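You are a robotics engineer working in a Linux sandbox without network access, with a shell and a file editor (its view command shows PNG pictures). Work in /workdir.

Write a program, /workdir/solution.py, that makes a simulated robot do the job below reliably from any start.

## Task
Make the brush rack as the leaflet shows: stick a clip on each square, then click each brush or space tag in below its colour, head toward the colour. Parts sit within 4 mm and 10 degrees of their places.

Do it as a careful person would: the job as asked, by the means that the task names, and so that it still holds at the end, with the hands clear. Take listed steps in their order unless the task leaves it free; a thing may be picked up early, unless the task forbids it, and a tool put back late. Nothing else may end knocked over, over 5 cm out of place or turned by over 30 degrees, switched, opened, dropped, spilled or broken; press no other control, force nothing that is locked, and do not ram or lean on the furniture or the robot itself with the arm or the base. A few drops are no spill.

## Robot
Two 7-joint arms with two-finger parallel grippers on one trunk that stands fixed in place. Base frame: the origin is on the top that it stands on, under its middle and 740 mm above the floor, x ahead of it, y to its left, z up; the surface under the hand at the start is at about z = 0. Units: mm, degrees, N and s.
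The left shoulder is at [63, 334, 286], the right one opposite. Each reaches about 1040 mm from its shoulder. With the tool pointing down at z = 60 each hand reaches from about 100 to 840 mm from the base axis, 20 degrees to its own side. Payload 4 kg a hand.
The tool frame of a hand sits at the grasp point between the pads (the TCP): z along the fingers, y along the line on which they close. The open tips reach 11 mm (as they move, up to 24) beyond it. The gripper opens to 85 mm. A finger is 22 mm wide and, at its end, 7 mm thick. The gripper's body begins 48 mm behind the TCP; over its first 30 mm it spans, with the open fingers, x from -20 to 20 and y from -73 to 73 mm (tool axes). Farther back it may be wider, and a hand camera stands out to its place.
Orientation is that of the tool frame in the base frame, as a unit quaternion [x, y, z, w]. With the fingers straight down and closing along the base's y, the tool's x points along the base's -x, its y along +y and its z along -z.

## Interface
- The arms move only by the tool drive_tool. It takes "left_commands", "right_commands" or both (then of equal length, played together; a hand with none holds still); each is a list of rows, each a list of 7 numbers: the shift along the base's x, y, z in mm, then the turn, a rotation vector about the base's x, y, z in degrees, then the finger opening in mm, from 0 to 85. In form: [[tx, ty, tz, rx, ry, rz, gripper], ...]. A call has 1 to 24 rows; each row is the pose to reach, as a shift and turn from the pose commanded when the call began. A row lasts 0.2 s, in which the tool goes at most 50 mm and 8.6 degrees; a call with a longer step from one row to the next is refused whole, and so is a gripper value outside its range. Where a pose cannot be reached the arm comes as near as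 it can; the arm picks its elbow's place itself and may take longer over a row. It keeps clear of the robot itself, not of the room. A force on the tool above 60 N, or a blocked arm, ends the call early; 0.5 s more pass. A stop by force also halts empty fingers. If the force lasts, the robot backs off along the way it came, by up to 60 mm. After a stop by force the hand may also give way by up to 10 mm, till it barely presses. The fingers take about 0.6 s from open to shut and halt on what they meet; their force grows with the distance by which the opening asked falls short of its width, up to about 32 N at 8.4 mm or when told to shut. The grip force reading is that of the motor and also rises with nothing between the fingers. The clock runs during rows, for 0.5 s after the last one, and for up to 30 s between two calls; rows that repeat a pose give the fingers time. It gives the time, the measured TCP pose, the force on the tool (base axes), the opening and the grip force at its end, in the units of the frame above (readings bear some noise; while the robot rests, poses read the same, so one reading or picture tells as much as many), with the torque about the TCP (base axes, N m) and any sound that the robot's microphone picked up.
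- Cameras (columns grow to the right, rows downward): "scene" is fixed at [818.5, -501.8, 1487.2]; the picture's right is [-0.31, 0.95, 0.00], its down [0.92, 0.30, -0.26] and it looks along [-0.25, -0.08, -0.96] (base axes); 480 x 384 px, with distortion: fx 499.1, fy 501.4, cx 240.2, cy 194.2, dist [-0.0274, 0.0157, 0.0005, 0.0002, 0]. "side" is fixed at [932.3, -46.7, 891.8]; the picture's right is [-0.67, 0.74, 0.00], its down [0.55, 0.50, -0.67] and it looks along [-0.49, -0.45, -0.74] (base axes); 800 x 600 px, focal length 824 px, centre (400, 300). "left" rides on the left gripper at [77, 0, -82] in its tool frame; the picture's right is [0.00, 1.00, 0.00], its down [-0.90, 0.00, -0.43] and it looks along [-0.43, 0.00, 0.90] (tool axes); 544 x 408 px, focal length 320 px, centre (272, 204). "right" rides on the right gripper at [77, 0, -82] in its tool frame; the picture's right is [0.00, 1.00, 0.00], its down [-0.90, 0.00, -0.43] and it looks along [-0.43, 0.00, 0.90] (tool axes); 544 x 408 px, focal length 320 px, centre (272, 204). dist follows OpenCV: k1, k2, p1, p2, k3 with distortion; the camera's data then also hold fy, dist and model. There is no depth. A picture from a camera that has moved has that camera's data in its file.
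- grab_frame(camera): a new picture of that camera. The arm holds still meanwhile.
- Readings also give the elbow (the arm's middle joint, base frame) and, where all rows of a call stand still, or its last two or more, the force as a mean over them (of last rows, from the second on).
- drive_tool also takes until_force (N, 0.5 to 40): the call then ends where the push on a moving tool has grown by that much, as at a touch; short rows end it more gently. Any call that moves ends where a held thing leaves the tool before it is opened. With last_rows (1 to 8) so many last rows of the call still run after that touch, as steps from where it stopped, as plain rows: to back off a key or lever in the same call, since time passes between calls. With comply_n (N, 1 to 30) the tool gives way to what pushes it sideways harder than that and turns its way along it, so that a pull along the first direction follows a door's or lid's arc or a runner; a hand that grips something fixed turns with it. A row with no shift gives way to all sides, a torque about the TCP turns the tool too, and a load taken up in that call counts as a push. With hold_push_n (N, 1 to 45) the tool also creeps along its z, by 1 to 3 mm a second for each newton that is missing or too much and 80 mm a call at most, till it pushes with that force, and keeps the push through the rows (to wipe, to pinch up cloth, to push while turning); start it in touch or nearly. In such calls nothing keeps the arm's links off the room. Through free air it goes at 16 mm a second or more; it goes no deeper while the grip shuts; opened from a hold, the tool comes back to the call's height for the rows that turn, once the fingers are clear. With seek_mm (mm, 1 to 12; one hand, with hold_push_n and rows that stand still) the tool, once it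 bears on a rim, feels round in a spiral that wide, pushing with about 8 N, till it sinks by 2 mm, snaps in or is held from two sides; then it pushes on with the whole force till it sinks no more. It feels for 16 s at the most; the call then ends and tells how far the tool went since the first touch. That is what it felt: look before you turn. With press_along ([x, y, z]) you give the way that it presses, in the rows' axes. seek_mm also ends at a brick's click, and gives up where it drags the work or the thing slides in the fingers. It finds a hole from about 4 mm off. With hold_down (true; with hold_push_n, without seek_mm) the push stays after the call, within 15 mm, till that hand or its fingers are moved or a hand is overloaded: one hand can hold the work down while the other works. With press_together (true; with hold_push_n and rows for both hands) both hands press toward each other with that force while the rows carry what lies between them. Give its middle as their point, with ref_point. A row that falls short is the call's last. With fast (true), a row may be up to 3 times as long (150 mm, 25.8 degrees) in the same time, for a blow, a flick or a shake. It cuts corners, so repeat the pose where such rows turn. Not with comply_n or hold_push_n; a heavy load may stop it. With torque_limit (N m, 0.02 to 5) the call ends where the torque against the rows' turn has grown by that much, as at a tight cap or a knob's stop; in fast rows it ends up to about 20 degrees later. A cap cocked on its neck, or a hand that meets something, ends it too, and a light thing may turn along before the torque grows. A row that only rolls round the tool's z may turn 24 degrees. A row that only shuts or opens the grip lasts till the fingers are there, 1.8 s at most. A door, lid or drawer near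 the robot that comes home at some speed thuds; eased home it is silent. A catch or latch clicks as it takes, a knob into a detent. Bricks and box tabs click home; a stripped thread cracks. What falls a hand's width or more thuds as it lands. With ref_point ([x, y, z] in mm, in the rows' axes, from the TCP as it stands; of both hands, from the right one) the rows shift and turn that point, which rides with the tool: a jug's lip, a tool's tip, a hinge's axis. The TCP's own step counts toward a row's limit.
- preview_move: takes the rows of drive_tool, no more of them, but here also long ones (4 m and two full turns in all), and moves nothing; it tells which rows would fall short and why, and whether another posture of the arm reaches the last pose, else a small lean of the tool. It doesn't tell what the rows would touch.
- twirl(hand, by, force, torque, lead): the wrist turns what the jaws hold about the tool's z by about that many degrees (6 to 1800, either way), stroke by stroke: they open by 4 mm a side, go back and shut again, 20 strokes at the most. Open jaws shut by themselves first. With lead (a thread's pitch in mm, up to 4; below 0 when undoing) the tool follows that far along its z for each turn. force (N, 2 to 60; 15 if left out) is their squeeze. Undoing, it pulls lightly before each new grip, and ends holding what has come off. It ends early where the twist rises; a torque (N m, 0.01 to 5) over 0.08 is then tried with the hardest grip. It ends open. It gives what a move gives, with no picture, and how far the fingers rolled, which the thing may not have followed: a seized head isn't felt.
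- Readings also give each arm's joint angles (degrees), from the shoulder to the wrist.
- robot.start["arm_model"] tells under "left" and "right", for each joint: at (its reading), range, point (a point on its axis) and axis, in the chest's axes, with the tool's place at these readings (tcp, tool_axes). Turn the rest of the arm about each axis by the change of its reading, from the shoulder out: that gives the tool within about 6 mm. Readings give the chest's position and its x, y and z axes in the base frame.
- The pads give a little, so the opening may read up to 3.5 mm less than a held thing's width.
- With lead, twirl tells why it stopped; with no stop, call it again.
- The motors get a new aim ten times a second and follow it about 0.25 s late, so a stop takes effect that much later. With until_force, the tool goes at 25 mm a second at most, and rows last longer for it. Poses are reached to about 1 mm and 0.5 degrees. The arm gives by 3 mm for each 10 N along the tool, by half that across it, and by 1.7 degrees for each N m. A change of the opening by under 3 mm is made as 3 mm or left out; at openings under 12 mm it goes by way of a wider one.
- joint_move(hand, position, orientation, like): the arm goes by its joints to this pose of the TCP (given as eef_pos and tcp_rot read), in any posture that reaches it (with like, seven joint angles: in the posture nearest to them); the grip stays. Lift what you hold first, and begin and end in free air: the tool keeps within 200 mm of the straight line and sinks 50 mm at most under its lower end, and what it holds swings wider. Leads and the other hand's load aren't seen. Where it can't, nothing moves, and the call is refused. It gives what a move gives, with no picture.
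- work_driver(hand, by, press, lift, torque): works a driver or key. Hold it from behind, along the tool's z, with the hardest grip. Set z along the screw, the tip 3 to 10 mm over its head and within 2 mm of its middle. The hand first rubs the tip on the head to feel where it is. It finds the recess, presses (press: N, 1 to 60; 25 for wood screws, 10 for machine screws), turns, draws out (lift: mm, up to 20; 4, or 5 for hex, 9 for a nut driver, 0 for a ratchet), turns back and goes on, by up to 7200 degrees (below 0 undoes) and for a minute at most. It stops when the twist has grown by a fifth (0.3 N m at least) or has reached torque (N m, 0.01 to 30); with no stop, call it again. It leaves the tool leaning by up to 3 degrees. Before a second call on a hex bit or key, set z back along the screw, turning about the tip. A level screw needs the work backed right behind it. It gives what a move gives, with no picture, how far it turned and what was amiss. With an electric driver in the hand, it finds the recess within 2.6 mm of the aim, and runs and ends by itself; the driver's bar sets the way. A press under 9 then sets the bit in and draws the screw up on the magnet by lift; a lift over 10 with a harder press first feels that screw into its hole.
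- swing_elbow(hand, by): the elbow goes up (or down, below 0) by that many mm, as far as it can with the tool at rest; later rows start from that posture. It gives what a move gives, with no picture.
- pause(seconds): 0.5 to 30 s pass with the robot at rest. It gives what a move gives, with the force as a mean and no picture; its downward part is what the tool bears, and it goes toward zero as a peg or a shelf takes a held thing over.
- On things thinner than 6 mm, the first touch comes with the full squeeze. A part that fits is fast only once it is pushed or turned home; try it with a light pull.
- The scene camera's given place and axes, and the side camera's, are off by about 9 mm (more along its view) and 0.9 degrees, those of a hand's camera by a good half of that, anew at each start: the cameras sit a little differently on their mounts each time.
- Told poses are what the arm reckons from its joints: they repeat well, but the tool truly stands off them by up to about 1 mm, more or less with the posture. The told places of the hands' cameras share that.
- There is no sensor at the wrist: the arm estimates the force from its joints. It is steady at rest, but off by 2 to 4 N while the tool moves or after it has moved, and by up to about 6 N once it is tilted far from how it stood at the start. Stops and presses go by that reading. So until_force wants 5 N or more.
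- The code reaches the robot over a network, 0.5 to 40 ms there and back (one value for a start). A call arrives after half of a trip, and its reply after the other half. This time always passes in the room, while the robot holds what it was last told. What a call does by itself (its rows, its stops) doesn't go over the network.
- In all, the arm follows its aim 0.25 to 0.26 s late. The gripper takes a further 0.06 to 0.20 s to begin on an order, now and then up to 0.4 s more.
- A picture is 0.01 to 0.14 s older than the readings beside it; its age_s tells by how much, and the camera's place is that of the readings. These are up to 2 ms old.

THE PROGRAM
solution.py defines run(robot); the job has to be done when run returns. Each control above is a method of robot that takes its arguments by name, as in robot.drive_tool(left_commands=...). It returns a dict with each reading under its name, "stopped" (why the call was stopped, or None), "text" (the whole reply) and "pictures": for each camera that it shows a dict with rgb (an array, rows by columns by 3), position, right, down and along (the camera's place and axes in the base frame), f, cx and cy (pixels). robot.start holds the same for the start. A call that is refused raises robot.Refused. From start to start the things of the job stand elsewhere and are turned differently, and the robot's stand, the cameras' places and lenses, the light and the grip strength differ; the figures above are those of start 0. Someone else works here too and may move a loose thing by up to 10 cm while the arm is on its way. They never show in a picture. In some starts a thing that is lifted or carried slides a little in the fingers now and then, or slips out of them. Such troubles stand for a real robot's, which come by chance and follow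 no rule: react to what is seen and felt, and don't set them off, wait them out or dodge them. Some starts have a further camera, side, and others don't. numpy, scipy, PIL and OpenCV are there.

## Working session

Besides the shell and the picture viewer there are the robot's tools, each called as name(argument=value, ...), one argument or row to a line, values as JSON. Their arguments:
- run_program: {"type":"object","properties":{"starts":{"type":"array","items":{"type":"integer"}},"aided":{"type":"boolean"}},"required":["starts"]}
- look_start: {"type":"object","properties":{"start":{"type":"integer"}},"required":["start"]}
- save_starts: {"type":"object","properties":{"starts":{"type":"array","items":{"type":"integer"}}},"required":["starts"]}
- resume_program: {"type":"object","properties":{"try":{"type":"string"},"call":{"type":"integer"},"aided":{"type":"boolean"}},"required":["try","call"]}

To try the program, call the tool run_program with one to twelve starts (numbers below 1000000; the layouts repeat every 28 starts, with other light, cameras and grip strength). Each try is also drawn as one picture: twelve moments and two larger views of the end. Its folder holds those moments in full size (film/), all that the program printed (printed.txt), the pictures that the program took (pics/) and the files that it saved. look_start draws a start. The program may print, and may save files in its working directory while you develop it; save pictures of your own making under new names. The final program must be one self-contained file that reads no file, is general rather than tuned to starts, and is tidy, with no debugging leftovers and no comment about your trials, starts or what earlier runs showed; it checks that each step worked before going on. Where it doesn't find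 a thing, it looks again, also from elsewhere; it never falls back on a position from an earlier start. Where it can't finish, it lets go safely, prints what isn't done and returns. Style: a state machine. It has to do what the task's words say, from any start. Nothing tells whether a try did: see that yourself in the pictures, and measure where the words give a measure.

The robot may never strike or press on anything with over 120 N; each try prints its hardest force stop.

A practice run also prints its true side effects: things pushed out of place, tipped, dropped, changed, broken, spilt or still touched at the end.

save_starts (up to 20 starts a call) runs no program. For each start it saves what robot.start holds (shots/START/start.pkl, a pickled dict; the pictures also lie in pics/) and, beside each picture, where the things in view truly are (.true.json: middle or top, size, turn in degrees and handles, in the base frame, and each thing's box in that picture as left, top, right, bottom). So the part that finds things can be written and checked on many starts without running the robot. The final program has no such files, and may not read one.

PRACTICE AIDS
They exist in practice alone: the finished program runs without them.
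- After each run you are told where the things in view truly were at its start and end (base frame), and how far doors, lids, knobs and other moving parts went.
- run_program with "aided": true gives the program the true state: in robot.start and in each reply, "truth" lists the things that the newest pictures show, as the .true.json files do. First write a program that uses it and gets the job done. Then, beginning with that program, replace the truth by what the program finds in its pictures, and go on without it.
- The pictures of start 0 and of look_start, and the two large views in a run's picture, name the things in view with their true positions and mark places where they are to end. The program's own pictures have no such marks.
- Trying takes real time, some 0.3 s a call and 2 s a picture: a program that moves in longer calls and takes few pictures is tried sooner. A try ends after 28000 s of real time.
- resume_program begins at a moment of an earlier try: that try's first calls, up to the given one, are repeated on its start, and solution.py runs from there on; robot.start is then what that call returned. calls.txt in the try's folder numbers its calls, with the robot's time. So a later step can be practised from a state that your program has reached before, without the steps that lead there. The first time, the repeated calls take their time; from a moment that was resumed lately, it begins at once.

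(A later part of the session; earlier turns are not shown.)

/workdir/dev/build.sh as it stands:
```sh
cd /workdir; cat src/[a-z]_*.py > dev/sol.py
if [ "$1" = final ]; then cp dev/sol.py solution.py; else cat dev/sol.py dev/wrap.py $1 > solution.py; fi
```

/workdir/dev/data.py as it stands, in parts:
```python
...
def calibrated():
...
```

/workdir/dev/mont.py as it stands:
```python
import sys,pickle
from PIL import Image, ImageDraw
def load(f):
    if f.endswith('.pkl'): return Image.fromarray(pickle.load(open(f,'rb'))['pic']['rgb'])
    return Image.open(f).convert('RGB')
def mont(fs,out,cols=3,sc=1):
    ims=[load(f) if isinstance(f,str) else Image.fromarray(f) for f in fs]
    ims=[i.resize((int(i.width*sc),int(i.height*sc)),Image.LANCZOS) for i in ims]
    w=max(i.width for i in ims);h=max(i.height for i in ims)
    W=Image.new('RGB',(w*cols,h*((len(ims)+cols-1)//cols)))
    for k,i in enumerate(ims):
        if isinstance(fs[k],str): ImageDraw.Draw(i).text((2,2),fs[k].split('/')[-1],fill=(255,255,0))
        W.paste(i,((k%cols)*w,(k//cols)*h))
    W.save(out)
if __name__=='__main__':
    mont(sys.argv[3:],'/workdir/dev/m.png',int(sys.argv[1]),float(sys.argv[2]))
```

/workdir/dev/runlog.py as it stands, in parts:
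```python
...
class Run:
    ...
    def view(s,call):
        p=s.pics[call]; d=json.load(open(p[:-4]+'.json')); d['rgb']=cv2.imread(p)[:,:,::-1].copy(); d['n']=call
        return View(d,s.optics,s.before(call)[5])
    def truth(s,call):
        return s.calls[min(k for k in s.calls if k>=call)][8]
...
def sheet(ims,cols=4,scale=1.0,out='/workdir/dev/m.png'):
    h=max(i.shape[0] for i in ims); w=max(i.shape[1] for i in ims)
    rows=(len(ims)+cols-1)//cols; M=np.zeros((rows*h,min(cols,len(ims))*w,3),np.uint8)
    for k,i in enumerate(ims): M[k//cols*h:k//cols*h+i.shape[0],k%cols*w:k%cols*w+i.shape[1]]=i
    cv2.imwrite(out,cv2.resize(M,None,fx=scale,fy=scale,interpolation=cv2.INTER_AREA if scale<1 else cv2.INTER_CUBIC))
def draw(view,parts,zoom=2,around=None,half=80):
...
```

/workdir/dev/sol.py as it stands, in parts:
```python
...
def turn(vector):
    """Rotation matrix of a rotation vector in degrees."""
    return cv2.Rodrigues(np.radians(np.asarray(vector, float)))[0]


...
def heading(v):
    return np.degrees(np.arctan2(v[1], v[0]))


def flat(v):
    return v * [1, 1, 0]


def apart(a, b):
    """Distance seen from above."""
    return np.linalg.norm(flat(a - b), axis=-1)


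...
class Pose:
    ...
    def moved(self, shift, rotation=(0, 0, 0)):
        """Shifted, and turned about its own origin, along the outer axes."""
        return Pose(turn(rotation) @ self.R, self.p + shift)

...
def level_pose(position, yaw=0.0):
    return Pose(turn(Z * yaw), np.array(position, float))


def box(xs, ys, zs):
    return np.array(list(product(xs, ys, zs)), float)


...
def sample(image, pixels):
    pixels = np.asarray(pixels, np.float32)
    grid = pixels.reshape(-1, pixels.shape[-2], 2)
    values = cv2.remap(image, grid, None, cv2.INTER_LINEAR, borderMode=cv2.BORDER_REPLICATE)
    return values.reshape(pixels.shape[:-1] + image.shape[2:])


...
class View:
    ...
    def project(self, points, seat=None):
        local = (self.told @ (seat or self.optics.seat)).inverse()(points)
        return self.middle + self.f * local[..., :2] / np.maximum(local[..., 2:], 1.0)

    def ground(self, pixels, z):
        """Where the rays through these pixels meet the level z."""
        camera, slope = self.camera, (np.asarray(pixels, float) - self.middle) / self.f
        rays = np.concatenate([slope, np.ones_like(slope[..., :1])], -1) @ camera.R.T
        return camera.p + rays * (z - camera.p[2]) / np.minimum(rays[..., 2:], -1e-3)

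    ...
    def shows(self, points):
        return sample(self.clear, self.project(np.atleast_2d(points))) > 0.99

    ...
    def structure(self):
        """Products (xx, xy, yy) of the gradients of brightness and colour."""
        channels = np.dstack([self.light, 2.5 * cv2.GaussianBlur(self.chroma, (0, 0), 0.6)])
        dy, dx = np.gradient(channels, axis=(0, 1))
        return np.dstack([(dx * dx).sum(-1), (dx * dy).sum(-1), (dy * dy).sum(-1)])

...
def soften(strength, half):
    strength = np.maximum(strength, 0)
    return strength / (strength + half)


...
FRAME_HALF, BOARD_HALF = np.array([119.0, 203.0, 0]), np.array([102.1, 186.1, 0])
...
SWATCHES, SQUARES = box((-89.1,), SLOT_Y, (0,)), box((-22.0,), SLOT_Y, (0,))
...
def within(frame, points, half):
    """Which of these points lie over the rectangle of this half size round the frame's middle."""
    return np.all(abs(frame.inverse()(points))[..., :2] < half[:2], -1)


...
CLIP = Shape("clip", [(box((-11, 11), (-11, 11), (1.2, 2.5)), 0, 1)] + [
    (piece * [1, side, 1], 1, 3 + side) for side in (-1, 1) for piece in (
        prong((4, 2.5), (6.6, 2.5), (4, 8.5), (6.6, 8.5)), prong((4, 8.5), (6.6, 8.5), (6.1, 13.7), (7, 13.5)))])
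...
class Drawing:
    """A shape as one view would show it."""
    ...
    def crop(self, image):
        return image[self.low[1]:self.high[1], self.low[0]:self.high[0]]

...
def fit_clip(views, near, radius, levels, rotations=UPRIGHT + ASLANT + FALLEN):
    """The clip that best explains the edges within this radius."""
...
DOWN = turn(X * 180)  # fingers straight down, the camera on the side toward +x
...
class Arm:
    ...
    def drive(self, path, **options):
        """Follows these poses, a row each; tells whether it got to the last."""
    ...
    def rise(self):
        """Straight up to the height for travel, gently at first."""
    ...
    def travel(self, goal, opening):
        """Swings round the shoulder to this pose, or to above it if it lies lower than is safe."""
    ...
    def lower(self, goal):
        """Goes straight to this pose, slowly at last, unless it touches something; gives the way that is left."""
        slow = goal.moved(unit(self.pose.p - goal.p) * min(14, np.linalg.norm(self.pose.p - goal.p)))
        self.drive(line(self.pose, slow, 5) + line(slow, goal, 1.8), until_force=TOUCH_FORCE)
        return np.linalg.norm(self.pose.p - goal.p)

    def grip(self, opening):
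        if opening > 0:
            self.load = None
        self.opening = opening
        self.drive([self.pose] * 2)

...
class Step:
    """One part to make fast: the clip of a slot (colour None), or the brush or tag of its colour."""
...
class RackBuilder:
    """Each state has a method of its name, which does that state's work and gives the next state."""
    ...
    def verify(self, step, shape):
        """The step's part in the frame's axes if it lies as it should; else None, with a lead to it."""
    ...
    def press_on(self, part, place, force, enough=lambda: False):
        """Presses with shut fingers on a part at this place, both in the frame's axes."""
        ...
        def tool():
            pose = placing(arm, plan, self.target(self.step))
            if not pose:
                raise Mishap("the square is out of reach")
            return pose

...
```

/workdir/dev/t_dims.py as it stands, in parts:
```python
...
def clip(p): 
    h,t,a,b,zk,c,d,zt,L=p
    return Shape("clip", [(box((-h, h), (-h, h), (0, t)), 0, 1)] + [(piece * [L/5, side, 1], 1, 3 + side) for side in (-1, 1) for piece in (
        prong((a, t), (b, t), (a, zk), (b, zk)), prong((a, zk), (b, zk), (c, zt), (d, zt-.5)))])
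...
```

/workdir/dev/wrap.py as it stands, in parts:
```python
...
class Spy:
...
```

```bash
cd /workdir/dev; cat > t1.py <<'E'
from runlog import *
LEAFLET=np.array([-125.,210,270])
def sheet_points(across,up):
    return np.array([(LEAFLET[0]*u/297,a,LEAFLET[2]*u/297) for a,u in product(across,up)])
def find_leaflet(views,frame):
    edge=np.vstack([sheet_points(np.linspace(-200,200,15),(0,)),sheet_points((-210,210),np.linspace(10,130,6))])
    inward=np.vstack([sheet_points(np.linspace(-200,200,15),(6,)),sheet_points((-204,204),np.linspace(10,130,6))])-edge
    places=flat(frame(box(np.arange(-290,-125,4),np.arange(-200,201,5),(0,))))
    tries=[]
    for yaw in range(-25,26):
        R=frame.R@turn(Z*yaw); sc=0
        for v in views:
            a,b=(v.project(((edge+s*inward)@R.T)[:,None]+places) for s in (1,-1))
            sc=sc+(np.clip(sample(v.saturation,b)-2*sample(v.saturation,a),0,0.15)*sample(v.clear,a)*sample(v.clear,b)).sum(0)
        tries.append((sc.max(),Pose(R,places[sc.argmax()])))
    return max(tries,key=lambda t:t[0])
import time
ims=[]
for n,st in ((28,0),(29,5),(29,13),(29,21),(29,24)):
    R=Run(n,st); V=[R.view(k) for k in list(R.pics)[:7]]; t=time.time()
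    s,p=find_leaflet(V,R.home); print(st,s,p.p,heading(p.R@X),time.time()-t)
    for v in V[:6]:
        im=v.picture['rgb'][:,:,::-1].copy()
        for q in v.project(p(np.vstack([sheet_points(np.linspace(-210,210,40),(0,297)),sheet_points((-210,210),np.linspace(0,297,30))]))): cv2.circle(im,tuple(np.clip(q,-99,999).astype(int).tolist()),2,(0,0,255),-1)
        ims.append(im)
sheet(ims,6,0.55)
E
python t1.py
```

```text
0 8.13614 [ 129.58 -606.06    0.  ] 5.294842646179216 2.824822187423706
5 8.176587 [ 129.86 -689.06    0.  ] -2.8266598937762364 2.8344011306762695
13 8.720064 [ 130.06 -695.34    0.  ] 6.931407994155484 3.2378222942352295
21 10.767216 [ 152.1  -647.92    0.  ] -8.49095282263057 2.9147491455078125
24 8.460501 [ 141.79 -684.88    0.  ] 11.950241005744079 2.7536323070526123
```

View /workdir/dev/m.png

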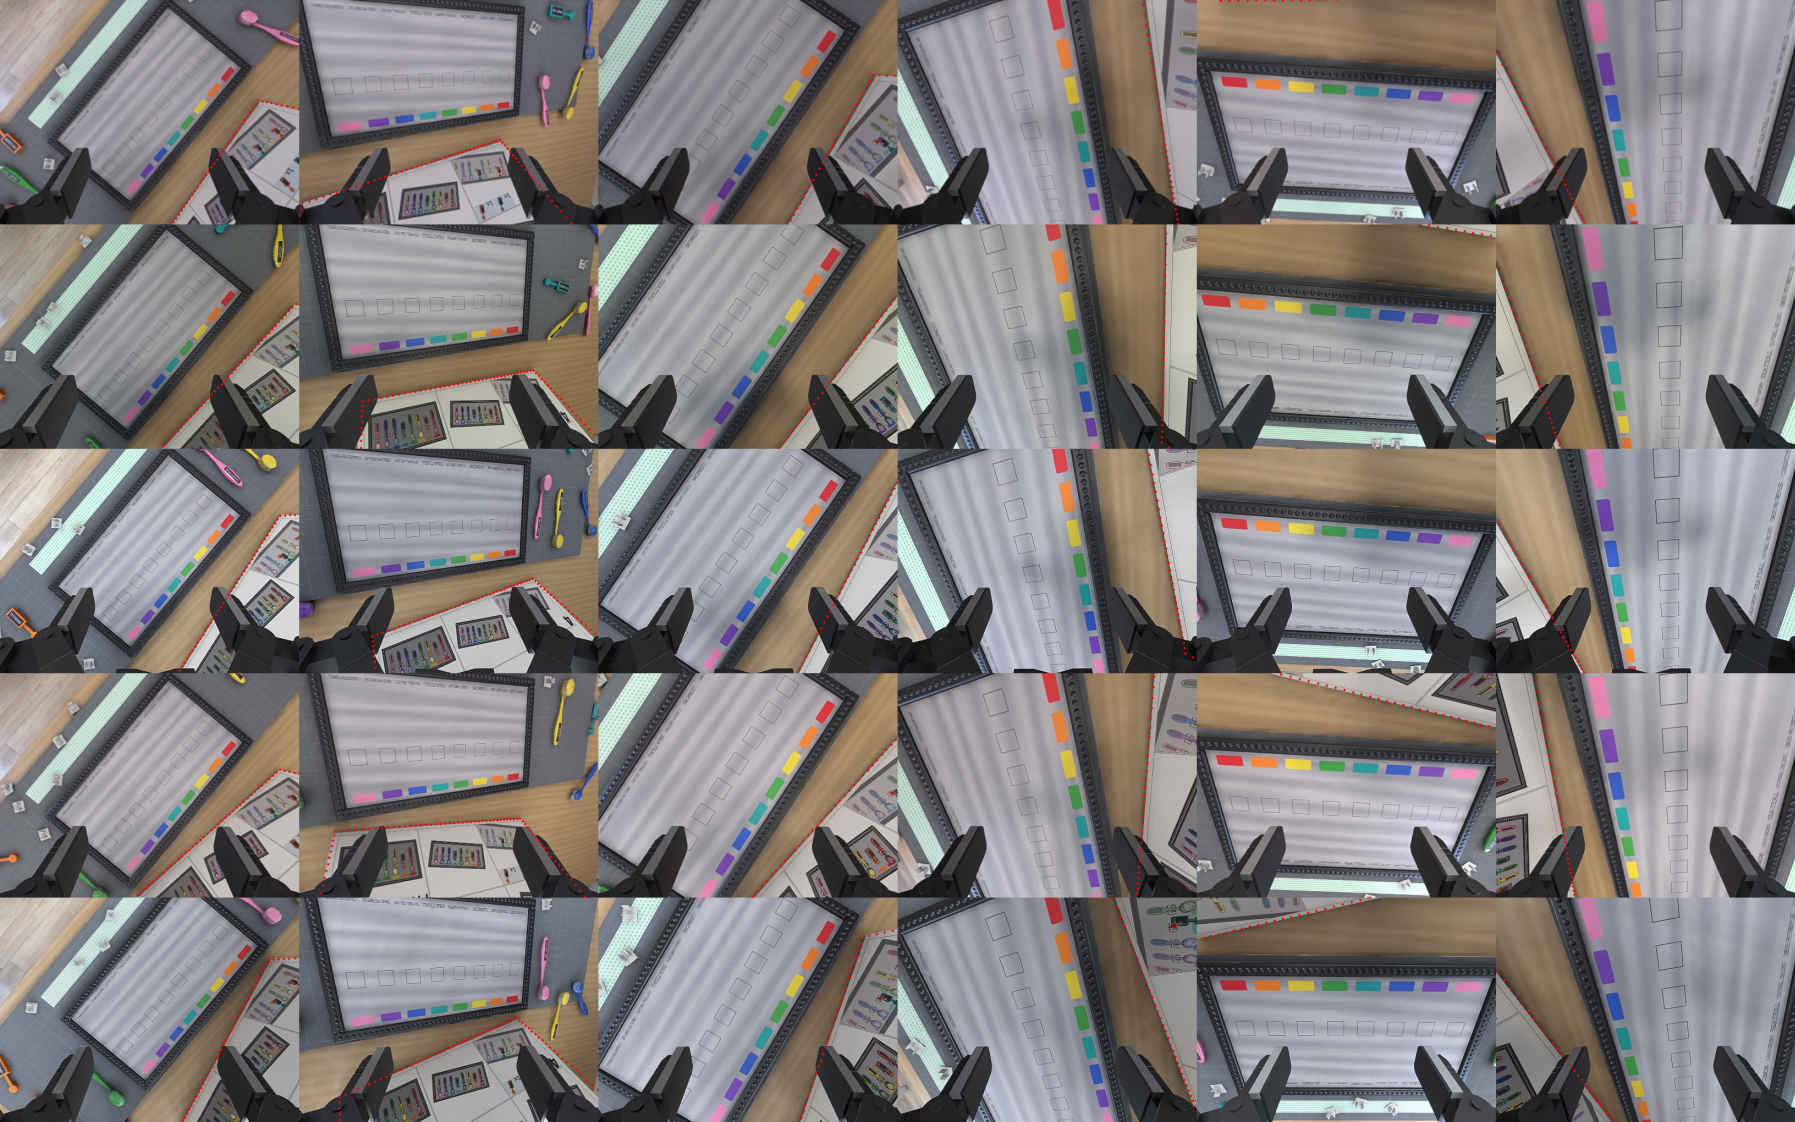

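```bash
cd /workdir/dev; cat > t2.py <<'E'
from runlog import *
LF={0:(129.58,-606.06,5.29),5:(129.86,-689.06,-2.83),13:(130.06,-695.34,6.93),21:(152.1,-647.92,-8.49),24:(141.79,-684.88,11.95)}
for n,st in ((28,0),(29,5),(29,13),(29,21),(29,24)):
    R=Run(n,st); x,y,a=LF[st]; top=level_pose((x,y,0),a)(box((-125,),np.arange(-210,211,5),(270,)))-(60,-330,285.6); out=[]
    for k,c in R.calls.items():
        j=c[7]; Rr=turn(Z*j[0])@turn(Y*j[1]); loc=top@Rr; d=np.linalg.norm(loc-np.outer(np.clip(loc[:,2],0,420),Z),axis=1); i=d.argmin(); out.append((round(d[i]),k,j[:3],loc[i].round()))
    print(st,top[[0,-1]].round().tolist())
    for o in sorted(out,key=lambda o:o[0])[:8 if st in(5,21) else 3]: print('   ',o)
E
python t2.py
```

```text
0 [[-36.0, -497.0, -16.0], [-74.0, -78.0, -16.0]]
    (89, 330, [-85.1, 72.1, 10.6], array([ 37., -81.,  64.]))
    (95, 334, [-77.1, 75.5, 8.4], array([ 30., -90.,  54.]))
    (95, 335, [-77.1, 75.6, 8.4], array([ 30., -90.,  54.]))
5 [[-65.0, -563.0, -16.0], [-45.0, -143.0, -16.0]]
    (56, 538, [-91.5, 80.9, -58.4], array([ 38., -41., 140.]))
    (57, 537, [-91.1, 80.4, -58.2], array([ 39., -42., 139.]))
    (73, 539, [-91.3, 71.9, -60.9], array([ 60., -41., 132.]))
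    (75, 536, [-91.9, 70.1, -63.0], array([ 64., -40., 131.]))
    (91, 334, [-79.6, 70.5, 31.6], array([ 59., -70., 120.]))
    (94, 518, [-77.2, 71.5, 45.5], array([ 56., -75., 118.]))
    (101, 127, [-73.0, 71.1, 12.8], array([ 55., -85., 112.]))
    (109, 131, [-66.1, 73.9, 11.5], array([ 46., -99., 104.]))
13 [[-29.0, -589.0, -16.0], [-79.0, -172.0, -16.0]]
    (125, 468, [-79.8, 72.0, 12.8], array([  63., -109.,  143.]))
    (128, 391, [-80.3, 69.3, -2.9], array([  70., -107.,  141.]))
    (130, 472, [-75.5, 75.9, 18.4], array([  51., -120.,  138.]))
21 [[-63.0, -507.0, -16.0], [-1.0, -92.0, -16.0]]
    (33, 599, [-85.3, 79.8, -27.4], array([32., -8., 87.]))
    (35, 611, [-81.6, 79.1, -5.5], array([ 32., -14.,  86.]))
    (35, 612, [-81.5, 79.5, -5.5], array([ 32., -14.,  86.]))
    (37, 600, [-85.0, 76.9, -27.1], array([36., -9., 85.]))
    (40, 613, [-81.2, 76.0, -4.6], array([ 37., -15.,  84.]))
    (41, 411, [-93.2, 73.4, -19.4], array([41.,  5., 83.]))
    (41, 597, [-89.1, 73.6, -28.5], array([41., -2., 84.]))
    (44, 607, [-82.6, 72.3, -20.1], array([ 43., -12.,  82.]))
24 [[3.0, -586.0, -16.0], [-84.0, -175.0, -16.0]]
    (103, 40, [-94.6, 70.1, -51.6], array([ 76., -70., 165.]))
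    (103, 41, [-94.6, 70.1, -51.6], array([ 76., -70., 165.]))
    (105, 477, [-91.9, 71.8, 2.9], array([ 70., -78., 164.]))
```

```bash
cd /workdir/dev; cat > clipset.py <<'E'
from runlog import *
from multiprocessing import Pool
import sys
def job(a):
    n,st=a; R=Run(n,st); rng=np.random.default_rng(0); out=[]; keys=list(R.pics)
    for m in re.finditer(r'#(\d+) t\d+ INSPECT \(\d, (\w+)\)',open(R.dir+'/printed.txt').read()):
        ks=[k for k in keys if k>int(m.group(1))][:2]; V=[R.view(k) for k in ks]
        T=[t for t in R.truth(ks[1]) if 'clip' in t['name']]; C=np.array([t['centre'] for t in T]+[[0,0,0]]); aim=V[0].ground(V[0].middle,14)
        if m.group(2)!='None' and rng.random()<0.6: continue
        cand=[(c+flat(rng.normal(0,2,3)),t) for c,t in zip(C,T) if apart(c,aim)<60]
        neg=[p for p in aim+flat(rng.uniform(-70,70,(30,3))) if apart(C,p).min()>30]
        neg=sorted(neg,key=lambda p:-sample(cv2.GaussianBlur(np.sqrt(V[0].structure[...,0]+V[0].structure[...,2]).clip(0,.1),(0,0),12),V[0].project(p[None]))[0])[:2]
        for p,t in cand+[(p,None) for p in neg+([aim] if apart(C,aim).min()>30 and m.group(2)=='None' else [])]:
            if not all(v.shows(p+box((-16,16),(-16,16),(0,))).all() for v in V): continue
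            f=fit_clip(V,p,9,(17,20,23,27,31) if within(R.frame,p,FRAME_HALF) else (0,2,4,6,8))
            out.append(dict(run=a,ks=ks,true=t,R=f.pose.R,p=f.pose.p,score=f.score))
    return out
if __name__=='__main__':
    runs=[(int(d.split('/')[-1][:3]),int(d.split('start')[-1])) for a in sys.argv[2:] for d in glob.glob('/workdir/runs/%s_*'%a)]
    pickle.dump(sum(Pool(2).map(job,runs,1),[]),open(sys.argv[1],'wb'))
E
export OMP_NUM_THREADS=1; time python clipset.py clips1.pkl 028 029; cat > t3.py <<'E'
from runlog import *
D=pickle.load(open('clips1.pkl','rb')); RR={}
P=sorted([d for d in D if d['true']],key=lambda d:d['score']); N=sorted([d for d in D if not d['true']],key=lambda d:-d['score']); print(len(P),len(N))
ims=[]
for d in P[:16]+N[:24]:
    R=RR.setdefault(d['run'],None) or Run(*d['run']); RR[d['run']]=R; v=R.view(d['ks'][0]); p=Pose(d['R'],d['p'])
    im=draw(v,[(CLIP,p)],3,p.p,36); cv2.putText(im,'%s %.2f'%('T' if d['true'] else 'F',d['score']),(90,16),0,0.6,(0,255,0),2); ims.append(im)
sheet(ims,8,1)
E
python t3.py
```

```text
65 186
real	0m53.343s
user	1m43.039s
sys	0m0.517s
```

View /workdir/dev/m.png

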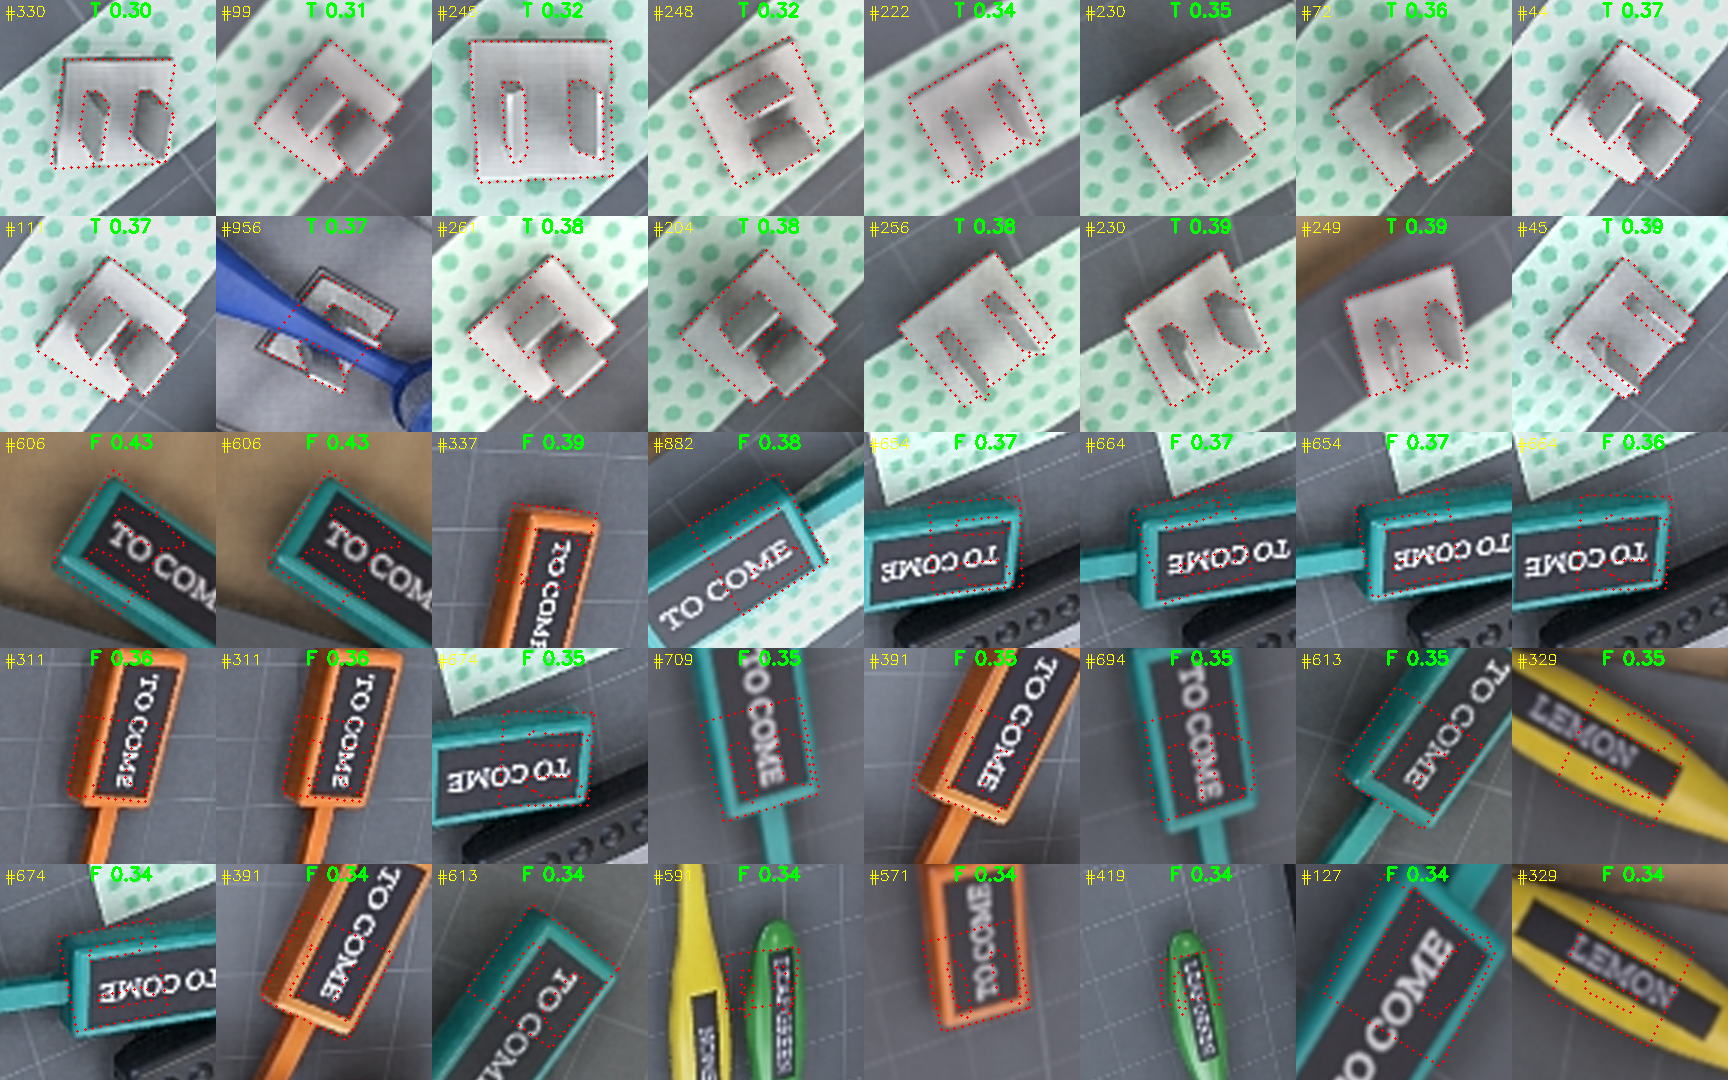

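```bash
cd /workdir/dev; export OMP_NUM_THREADS=1; cat > t4.py <<'E'
from runlog import *
import data
from multiprocessing import Pool
C=data.calibrated()
def job(s):
    d=C[s]; out=[]; rng=np.random.default_rng(s)
    near=[(i,v) for i,v in enumerate(d['V']) if v.tag.startswith('near') and 'clip' in v.tag]
    groups={}
    for i,v in near: groups.setdefault(tuple(v.t['centre']),[]).append(i)
    T=np.array([t['centre'] for t in d['T'] if 'clip' in t['name']])
    for c,ks in groups.items():
        V=[d['V'][k] for k in ks[:2]]; c=np.array(c)
        neg=[p for p in c+flat(rng.uniform(-80,80,(30,3))) if apart(T,p).min()>30]
        neg=sorted(neg,key=lambda p:-sample(cv2.GaussianBlur(np.sqrt(V[0].structure[...,0]+V[0].structure[...,2]).clip(0,.1)-V[0].saturation*.3,(0,0),12),V[0].project(p[None]))[0])[:3]
        for p,t in [(c,V[0].t)]+[(p,None) for p in neg]:
            if len(V)<2 or not all(v.shows(p+box((-16,16),(-16,16),(0,))).all() for v in V): continue
            f=fit_clip(V,p,9,(17,20,23,27,31) if within(d['frame'],p,FRAME_HALF) else (0,2,4,6,8))
            out.append(dict(run=('old',s),ks=ks[:2],true=t,R=f.pose.R,p=f.pose.p,score=f.score))
    return out
pickle.dump(sum(Pool(2).map(job,list(C),1),[]),open('clips0.pkl','wb'))
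E
python t4.py; cat > t3.py <<'E'
from runlog import *
import data
C=data.calibrated()
D=pickle.load(open('clips1.pkl','rb'))+pickle.load(open('clips0.pkl','rb')); RR={}
def views(d):
    if d['run'][0]=='old': return [C[d['run'][1]]['V'][k] for k in d['ks']]
    R=RR.get(d['run']) or Run(*d['run']); RR[d['run']]=R; return [R.view(k) for k in d['ks']]
for d in D:
    F=[]
    for v in views(d):
        dr=Drawing(CLIP,Pose(d['R'],d['p']),v); L=dr.shades[dr.labels[::2,::2]].astype(np.uint8); k=np.ones((5,5),np.uint8)
        inner=(L>0)&(cv2.erode(L,k)==cv2.dilate(L,k)); S=dr.crop(v.structure)[inner]
        ch=dr.crop(v.chroma)[inner]; li=dr.crop(v.light)[inner]
        F.append((soften(np.sqrt(S[:,0]+S[:,2]),0.04).mean(),dr.crop(v.saturation)[inner].mean(),ch.std(0).sum(),np.exp(li.mean())-12,li.std()))
    d['F']=np.mean(F,0)
P=[d for d in D if d['true']]; N=[d for d in D if not d['true'] and d['score']>0.17]
np.set_printoptions(precision=3)
for G in P,N: print(len(G)); print(np.percentile([[d['score'],*d['F']] for d in G],(0,2,10,50,90,98,100),axis=0))
N=sorted([d for d in N if d['F'][1]<0.11],key=lambda d:-d['score']); print(len(N)); ims=[]
for d in sorted(P,key=lambda d:d['score'])[:4]+sorted(P,key=lambda d:d['F'][3])[:2]+sorted(P,key=lambda d:-d['F'][1])[:2]+N[:16]+[d for d in N[16:] if d['F'][3]>85][:16]:
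    v=views(d)[0]; p=Pose(d['R'],d['p'])
    im=draw(v,[(CLIP,p)],3,p.p,36); cv2.putText(im,'%s %.2f'%('T' if d['true'] else 'F',d['score']),(90,16),0,0.6,(0,255,0),2); cv2.putText(im,'%.2f %.2f %.3f %.0f %.2f'%tuple(d['F']),(0,205),0,0.5,(255,0,255),2); ims.append(im)
sheet(ims,8,1); pickle.dump(D,open('clipsF.pkl','wb'))
E
python t3.py
```

```text
83
[[  0.296   0.307   0.028   0.009 104.366   0.1  ]
 [  0.314   0.335   0.029   0.01  118.083   0.11 ]
 [  0.371   0.365   0.033   0.013 137.201   0.123]
 [  0.459   0.401   0.04    0.018 157.282   0.156]
 [  0.495   0.447   0.051   0.043 183.253   0.211]
 [  0.509   0.627   0.186   0.226 196.674   0.226]
 [  0.524   0.647   0.23    0.293 207.371   0.234]]
162
[[  0.17    0.415   0.022   0.024  52.106   0.023]
 [  0.172   0.533   0.028   0.032  55.186   0.053]
 [  0.184   0.57    0.043   0.052  72.16    0.089]
 [  0.234   0.67    0.17    0.179  89.929   0.271]
 [  0.344   0.765   0.369   0.332 193.369   0.356]
 [  0.378   0.81    0.539   0.392 219.602   0.411]
 [  0.43    0.818   0.614   0.41  238.551   0.45 ]]
53
```

View /workdir/dev/m.png

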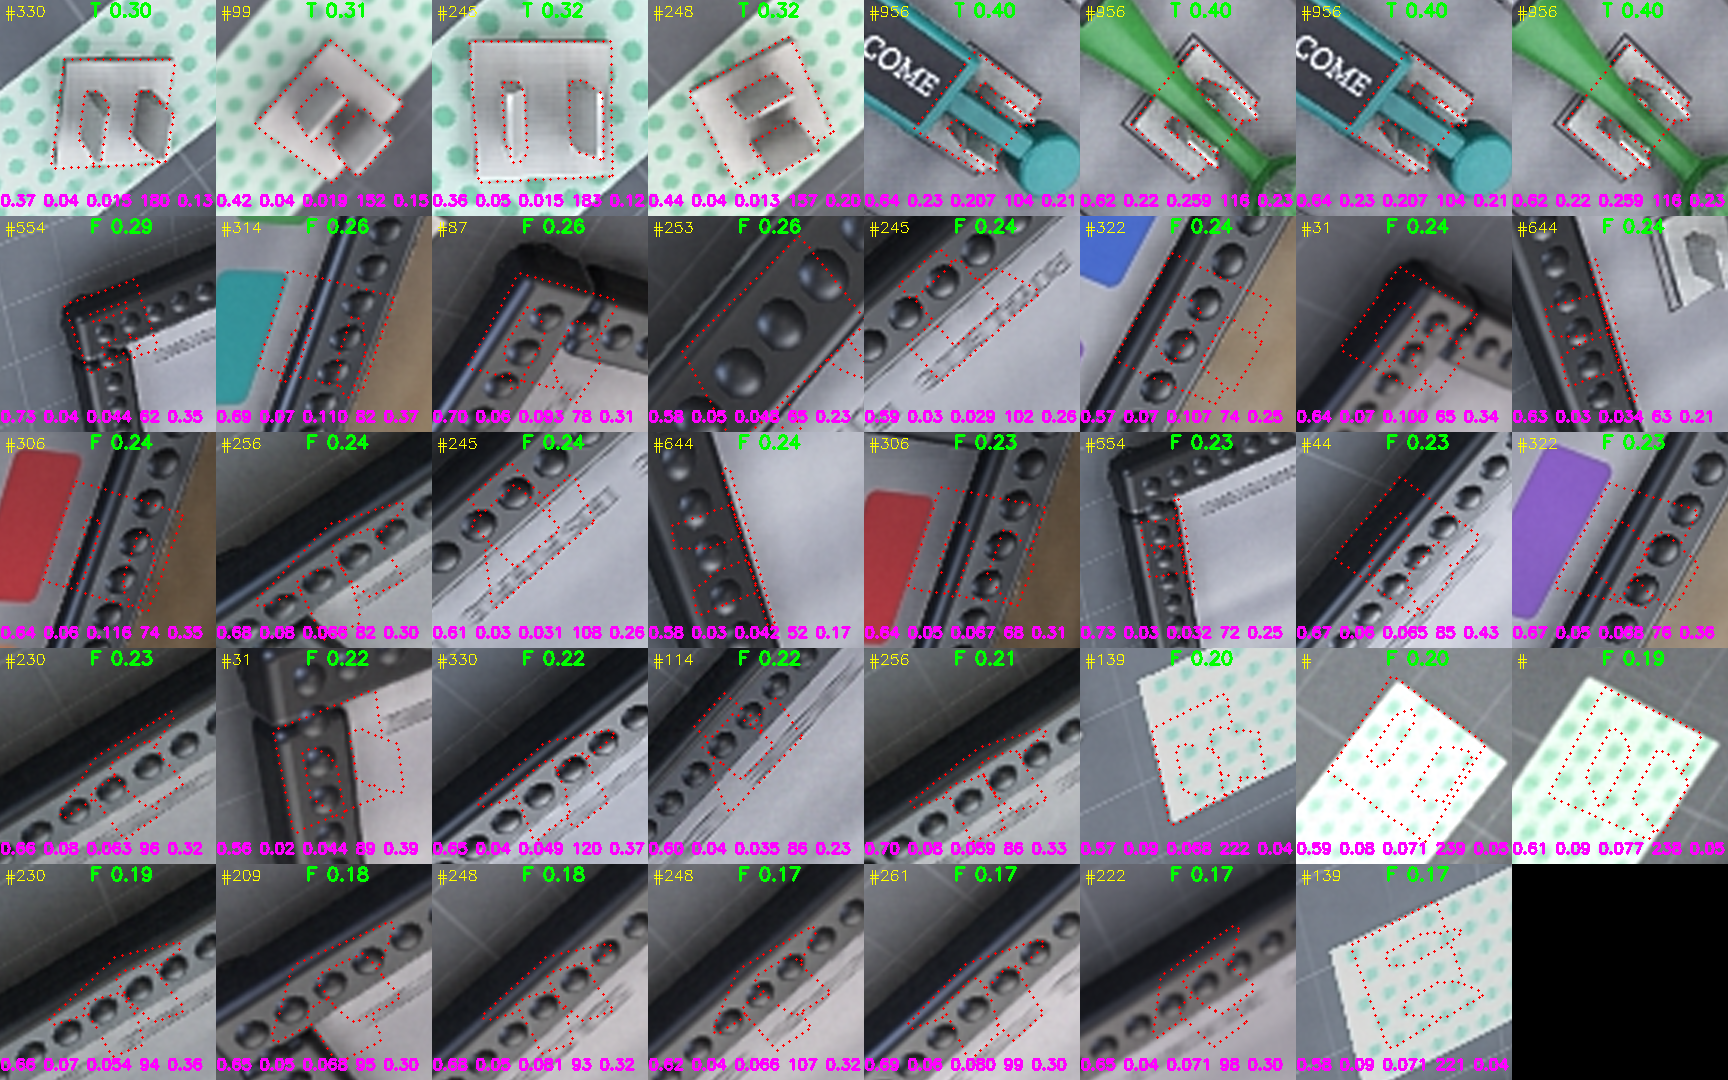

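```bash
cd /workdir/dev; cat > e_bond.py <<'E'
def run(robot):
    spy=Spy(robot); job=spy.job=RackBuilder(spy); arm=job.arm
    job.steps=[Step(1,None),Step(4,None),Step(4,4)]
    job.run(); bench=job.bench
    def tr(p):
        T=spy.last['truth']; f=[t for t in T if 'frame' in t['name']][0]; c=min([t for t in T if 'clip' in t['name']],key=lambda t:apart(np.array(t['centre']),p)); return f['centre'][2],f['tilt'],c['centre'][2]
    for slot,F in [(1,0),(1,5),(1,12),(1,25),(1,40),(4,0),(4,5),(4,25),(4,40)]:
        st=Step(slot,None); clip=job.verify(st,CLIP); print('slot',slot,'F',F,'before',clip and clip.pose.p-SQUARES[slot])
        if not clip: continue
        if F:
            job.press_on(clip,clip.pose.p,F); clip=job.verify(st,CLIP); print('  after',clip and clip.pose.p-SQUARES[slot])
        if slot==1: tool=bench.frame@Pose(turn(Z*-90)@DOWN,clip.pose.p+Z*29)
        else: tool=bench.frame@Pose(DOWN,clip.pose.p+(34,0,27.5))
        arm.travel(tool,22 if slot==1 else 34); arm.lower(tool); arm.grip(0); f0=arm.reply['right_contact_force'][2]; out=[]
        for k in range(1,9):
            arm.drive([tool.moved(Z*1.2*k)]); out.append((round(arm.reply['right_contact_force'][2]-f0,1),*tr(tool.p)))
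        print('  pull',out)
        arm.lower(tool); arm.grip(arm.width+10); arm.rise()
    print(' '*3000)
E
sh build.sh dev/e_bond.py
```

```text
(no output)
```

run_program(
  starts=[0,21],
  aided=true,
)

```text
start 0: the program ran to its end; ended at 1025 s after 848 calls; force stops 0; side effects: none; picture: runs/031_start0/film.png
truly, at the start (base frame, mm): beaded brush frame middle [332.0, -650.0, 15.0], turned 90.0 degrees; adhesive brush clip middle [491.0, -943.0, 15.0], turned 127.0 degrees; adhesive brush clip middle [413.0, -893.0, 15.0], turned -115.0 degrees; adhesive brush clip middle [527.0, -585.0, 15.0], turned 73.0 degrees; adhesive brush clip middle [540.0, -808.0, 15.0], turned 171.0 degrees; adhesive brush clip middle [544.0, -870.0, 15.0], turned 155.0 degrees; adhesive brush clip middle [498.0, -875.0, 15.0], turned -105.0 degrees; adhesive brush clip middle [500.0, -530.0, 15.0], turned 90.0 degrees; adhesive brush clip middle [417.0, -409.0, 15.0], turned -58.0 degrees; ink brush middle [434.0, -226.0, 18.0], turned 164.0 degrees; space tag middle [528.0, -396.0, 14.0], turned -94.0 degrees; ink brush middle [248.0, -1049.0, 20.0], turned 69.0 degrees; ink brush middle [419.0, -345.0, 20.0], turned 94.0 degrees; space tag middle [447.0, -973.0, 14.0], turned 176.0 degrees; ink brush middle [410.0, -1084.0, 17.0], turned 104.0 degrees; ink brush middle [242.0, -230.0, 19.0], turned 96.0 degrees
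truly, at the end (base frame, mm): beaded brush frame middle [334.0, -653.0, 15.0], turned 90.0 degrees; adhesive brush clip middle [492.0, -944.0, 15.0], turned 127.0 degrees; adhesive brush clip middle [311.0, -629.0, 24.0], turned -90.0 degrees; adhesive brush clip middle [528.0, -586.0, 15.0], turned 73.0 degrees; adhesive brush clip middle [541.0, -809.0, 15.0], turned 171.0 degrees; adhesive brush clip middle [545.0, -871.0, 15.0], turned 155.0 degrees; adhesive brush clip middle [312.0, -767.0, 24.0], turned -90.0 degrees; adhesive brush clip middle [501.0, -531.0, 15.0], turned 90.0 degrees; adhesive brush clip middle [418.0, -410.0, 15.0], turned -58.0 degrees; ink brush middle [434.0, -227.0, 18.0], turned 165.0 degrees; space tag middle [529.0, -398.0, 14.0], turned -94.0 degrees; ink brush middle [247.0, -1051.0, 19.0], turned 70.0 degrees; ink brush middle [420.0, -346.0, 20.0], turned 94.0 degrees; space tag middle [324.0, -629.0, 23.0], turned 90.0 degrees; ink brush middle [411.0, -1085.0, 17.0], turned 103.0 degrees; ink brush middle [243.0, -232.0, 19.0], turned 96.0 degrees

start 21: the program ran to its end; ended at 909 s after 745 calls; force stops 0; side effects: none; picture: runs/031_start21/film.png
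truly, at the start (base frame, mm): beaded brush frame middle [330.0, -651.0, 15.0], turned 91.0 degrees; adhesive brush clip middle [452.0, -902.0, 15.0], turned 89.0 degrees; adhesive brush clip middle [557.0, -662.0, 11.0], turned 164.0 degrees; adhesive brush clip middle [480.0, -521.0, 15.0], turned 123.0 degrees; adhesive brush clip middle [425.0, -415.0, 15.0], turned 150.0 degrees; adhesive brush clip middle [480.0, -843.0, 15.0], turned 163.0 degrees; adhesive brush clip middle [505.0, -425.0, 15.0], turned 143.0 degrees; adhesive brush clip middle [530.0, -588.0, 15.0], turned -16.0 degrees; adhesive brush clip middle [549.0, -437.0, 12.0], turned -21.0 degrees; ink brush middle [316.0, -287.0, 20.0], turned -80.0 degrees; space tag middle [463.0, -310.0, 14.0], turned 140.0 degrees; ink brush middle [384.0, -948.0, 20.0], turned -96.0 degrees; ink brush middle [305.0, -402.0, 20.0], turned 89.0 degrees; space tag middle [374.0, -1089.0, 11.0], turned 74.0 degrees; ink brush middle [200.0, -1095.0, 6.0], turned -139.0 degrees; ink brush middle [300.0, -341.0, 20.0], turned 93.0 degrees
truly, at the end (base frame, mm): beaded brush frame middle [331.0, -653.0, 15.0], turned 90.0 degrees; adhesive brush clip middle [309.0, -630.0, 24.0], turned 90.0 degrees; adhesive brush clip middle [559.0, -662.0, 10.0], turned 168.0 degrees; adhesive brush clip middle [481.0, -522.0, 15.0], turned 123.0 degrees; adhesive brush clip middle [310.0, -767.0, 24.0], turned 91.0 degrees; adhesive brush clip middle [481.0, -844.0, 15.0], turned 163.0 degrees; adhesive brush clip middle [506.0, -426.0, 15.0], turned 143.0 degrees; adhesive brush clip middle [530.0, -589.0, 15.0], turned -16.0 degrees; adhesive brush clip middle [552.0, -438.0, 11.0], turned -15.0 degrees; ink brush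 middle [317.0, -288.0, 20.0], turned -80.0 degrees; space tag middle [464.0, -311.0, 14.0], turned 140.0 degrees; ink brush middle [384.0, -949.0, 20.0], turned -96.0 degrees; ink brush middle [306.0, -403.0, 20.0], turned 89.0 degrees; space tag middle [322.0, -630.0, 23.0], turned 91.0 degrees; ink brush middle [200.0, -1095.0, 6.0], turned -139.0 degrees; ink brush middle [300.0, -342.0, 20.0], turned 93.0 degrees
```

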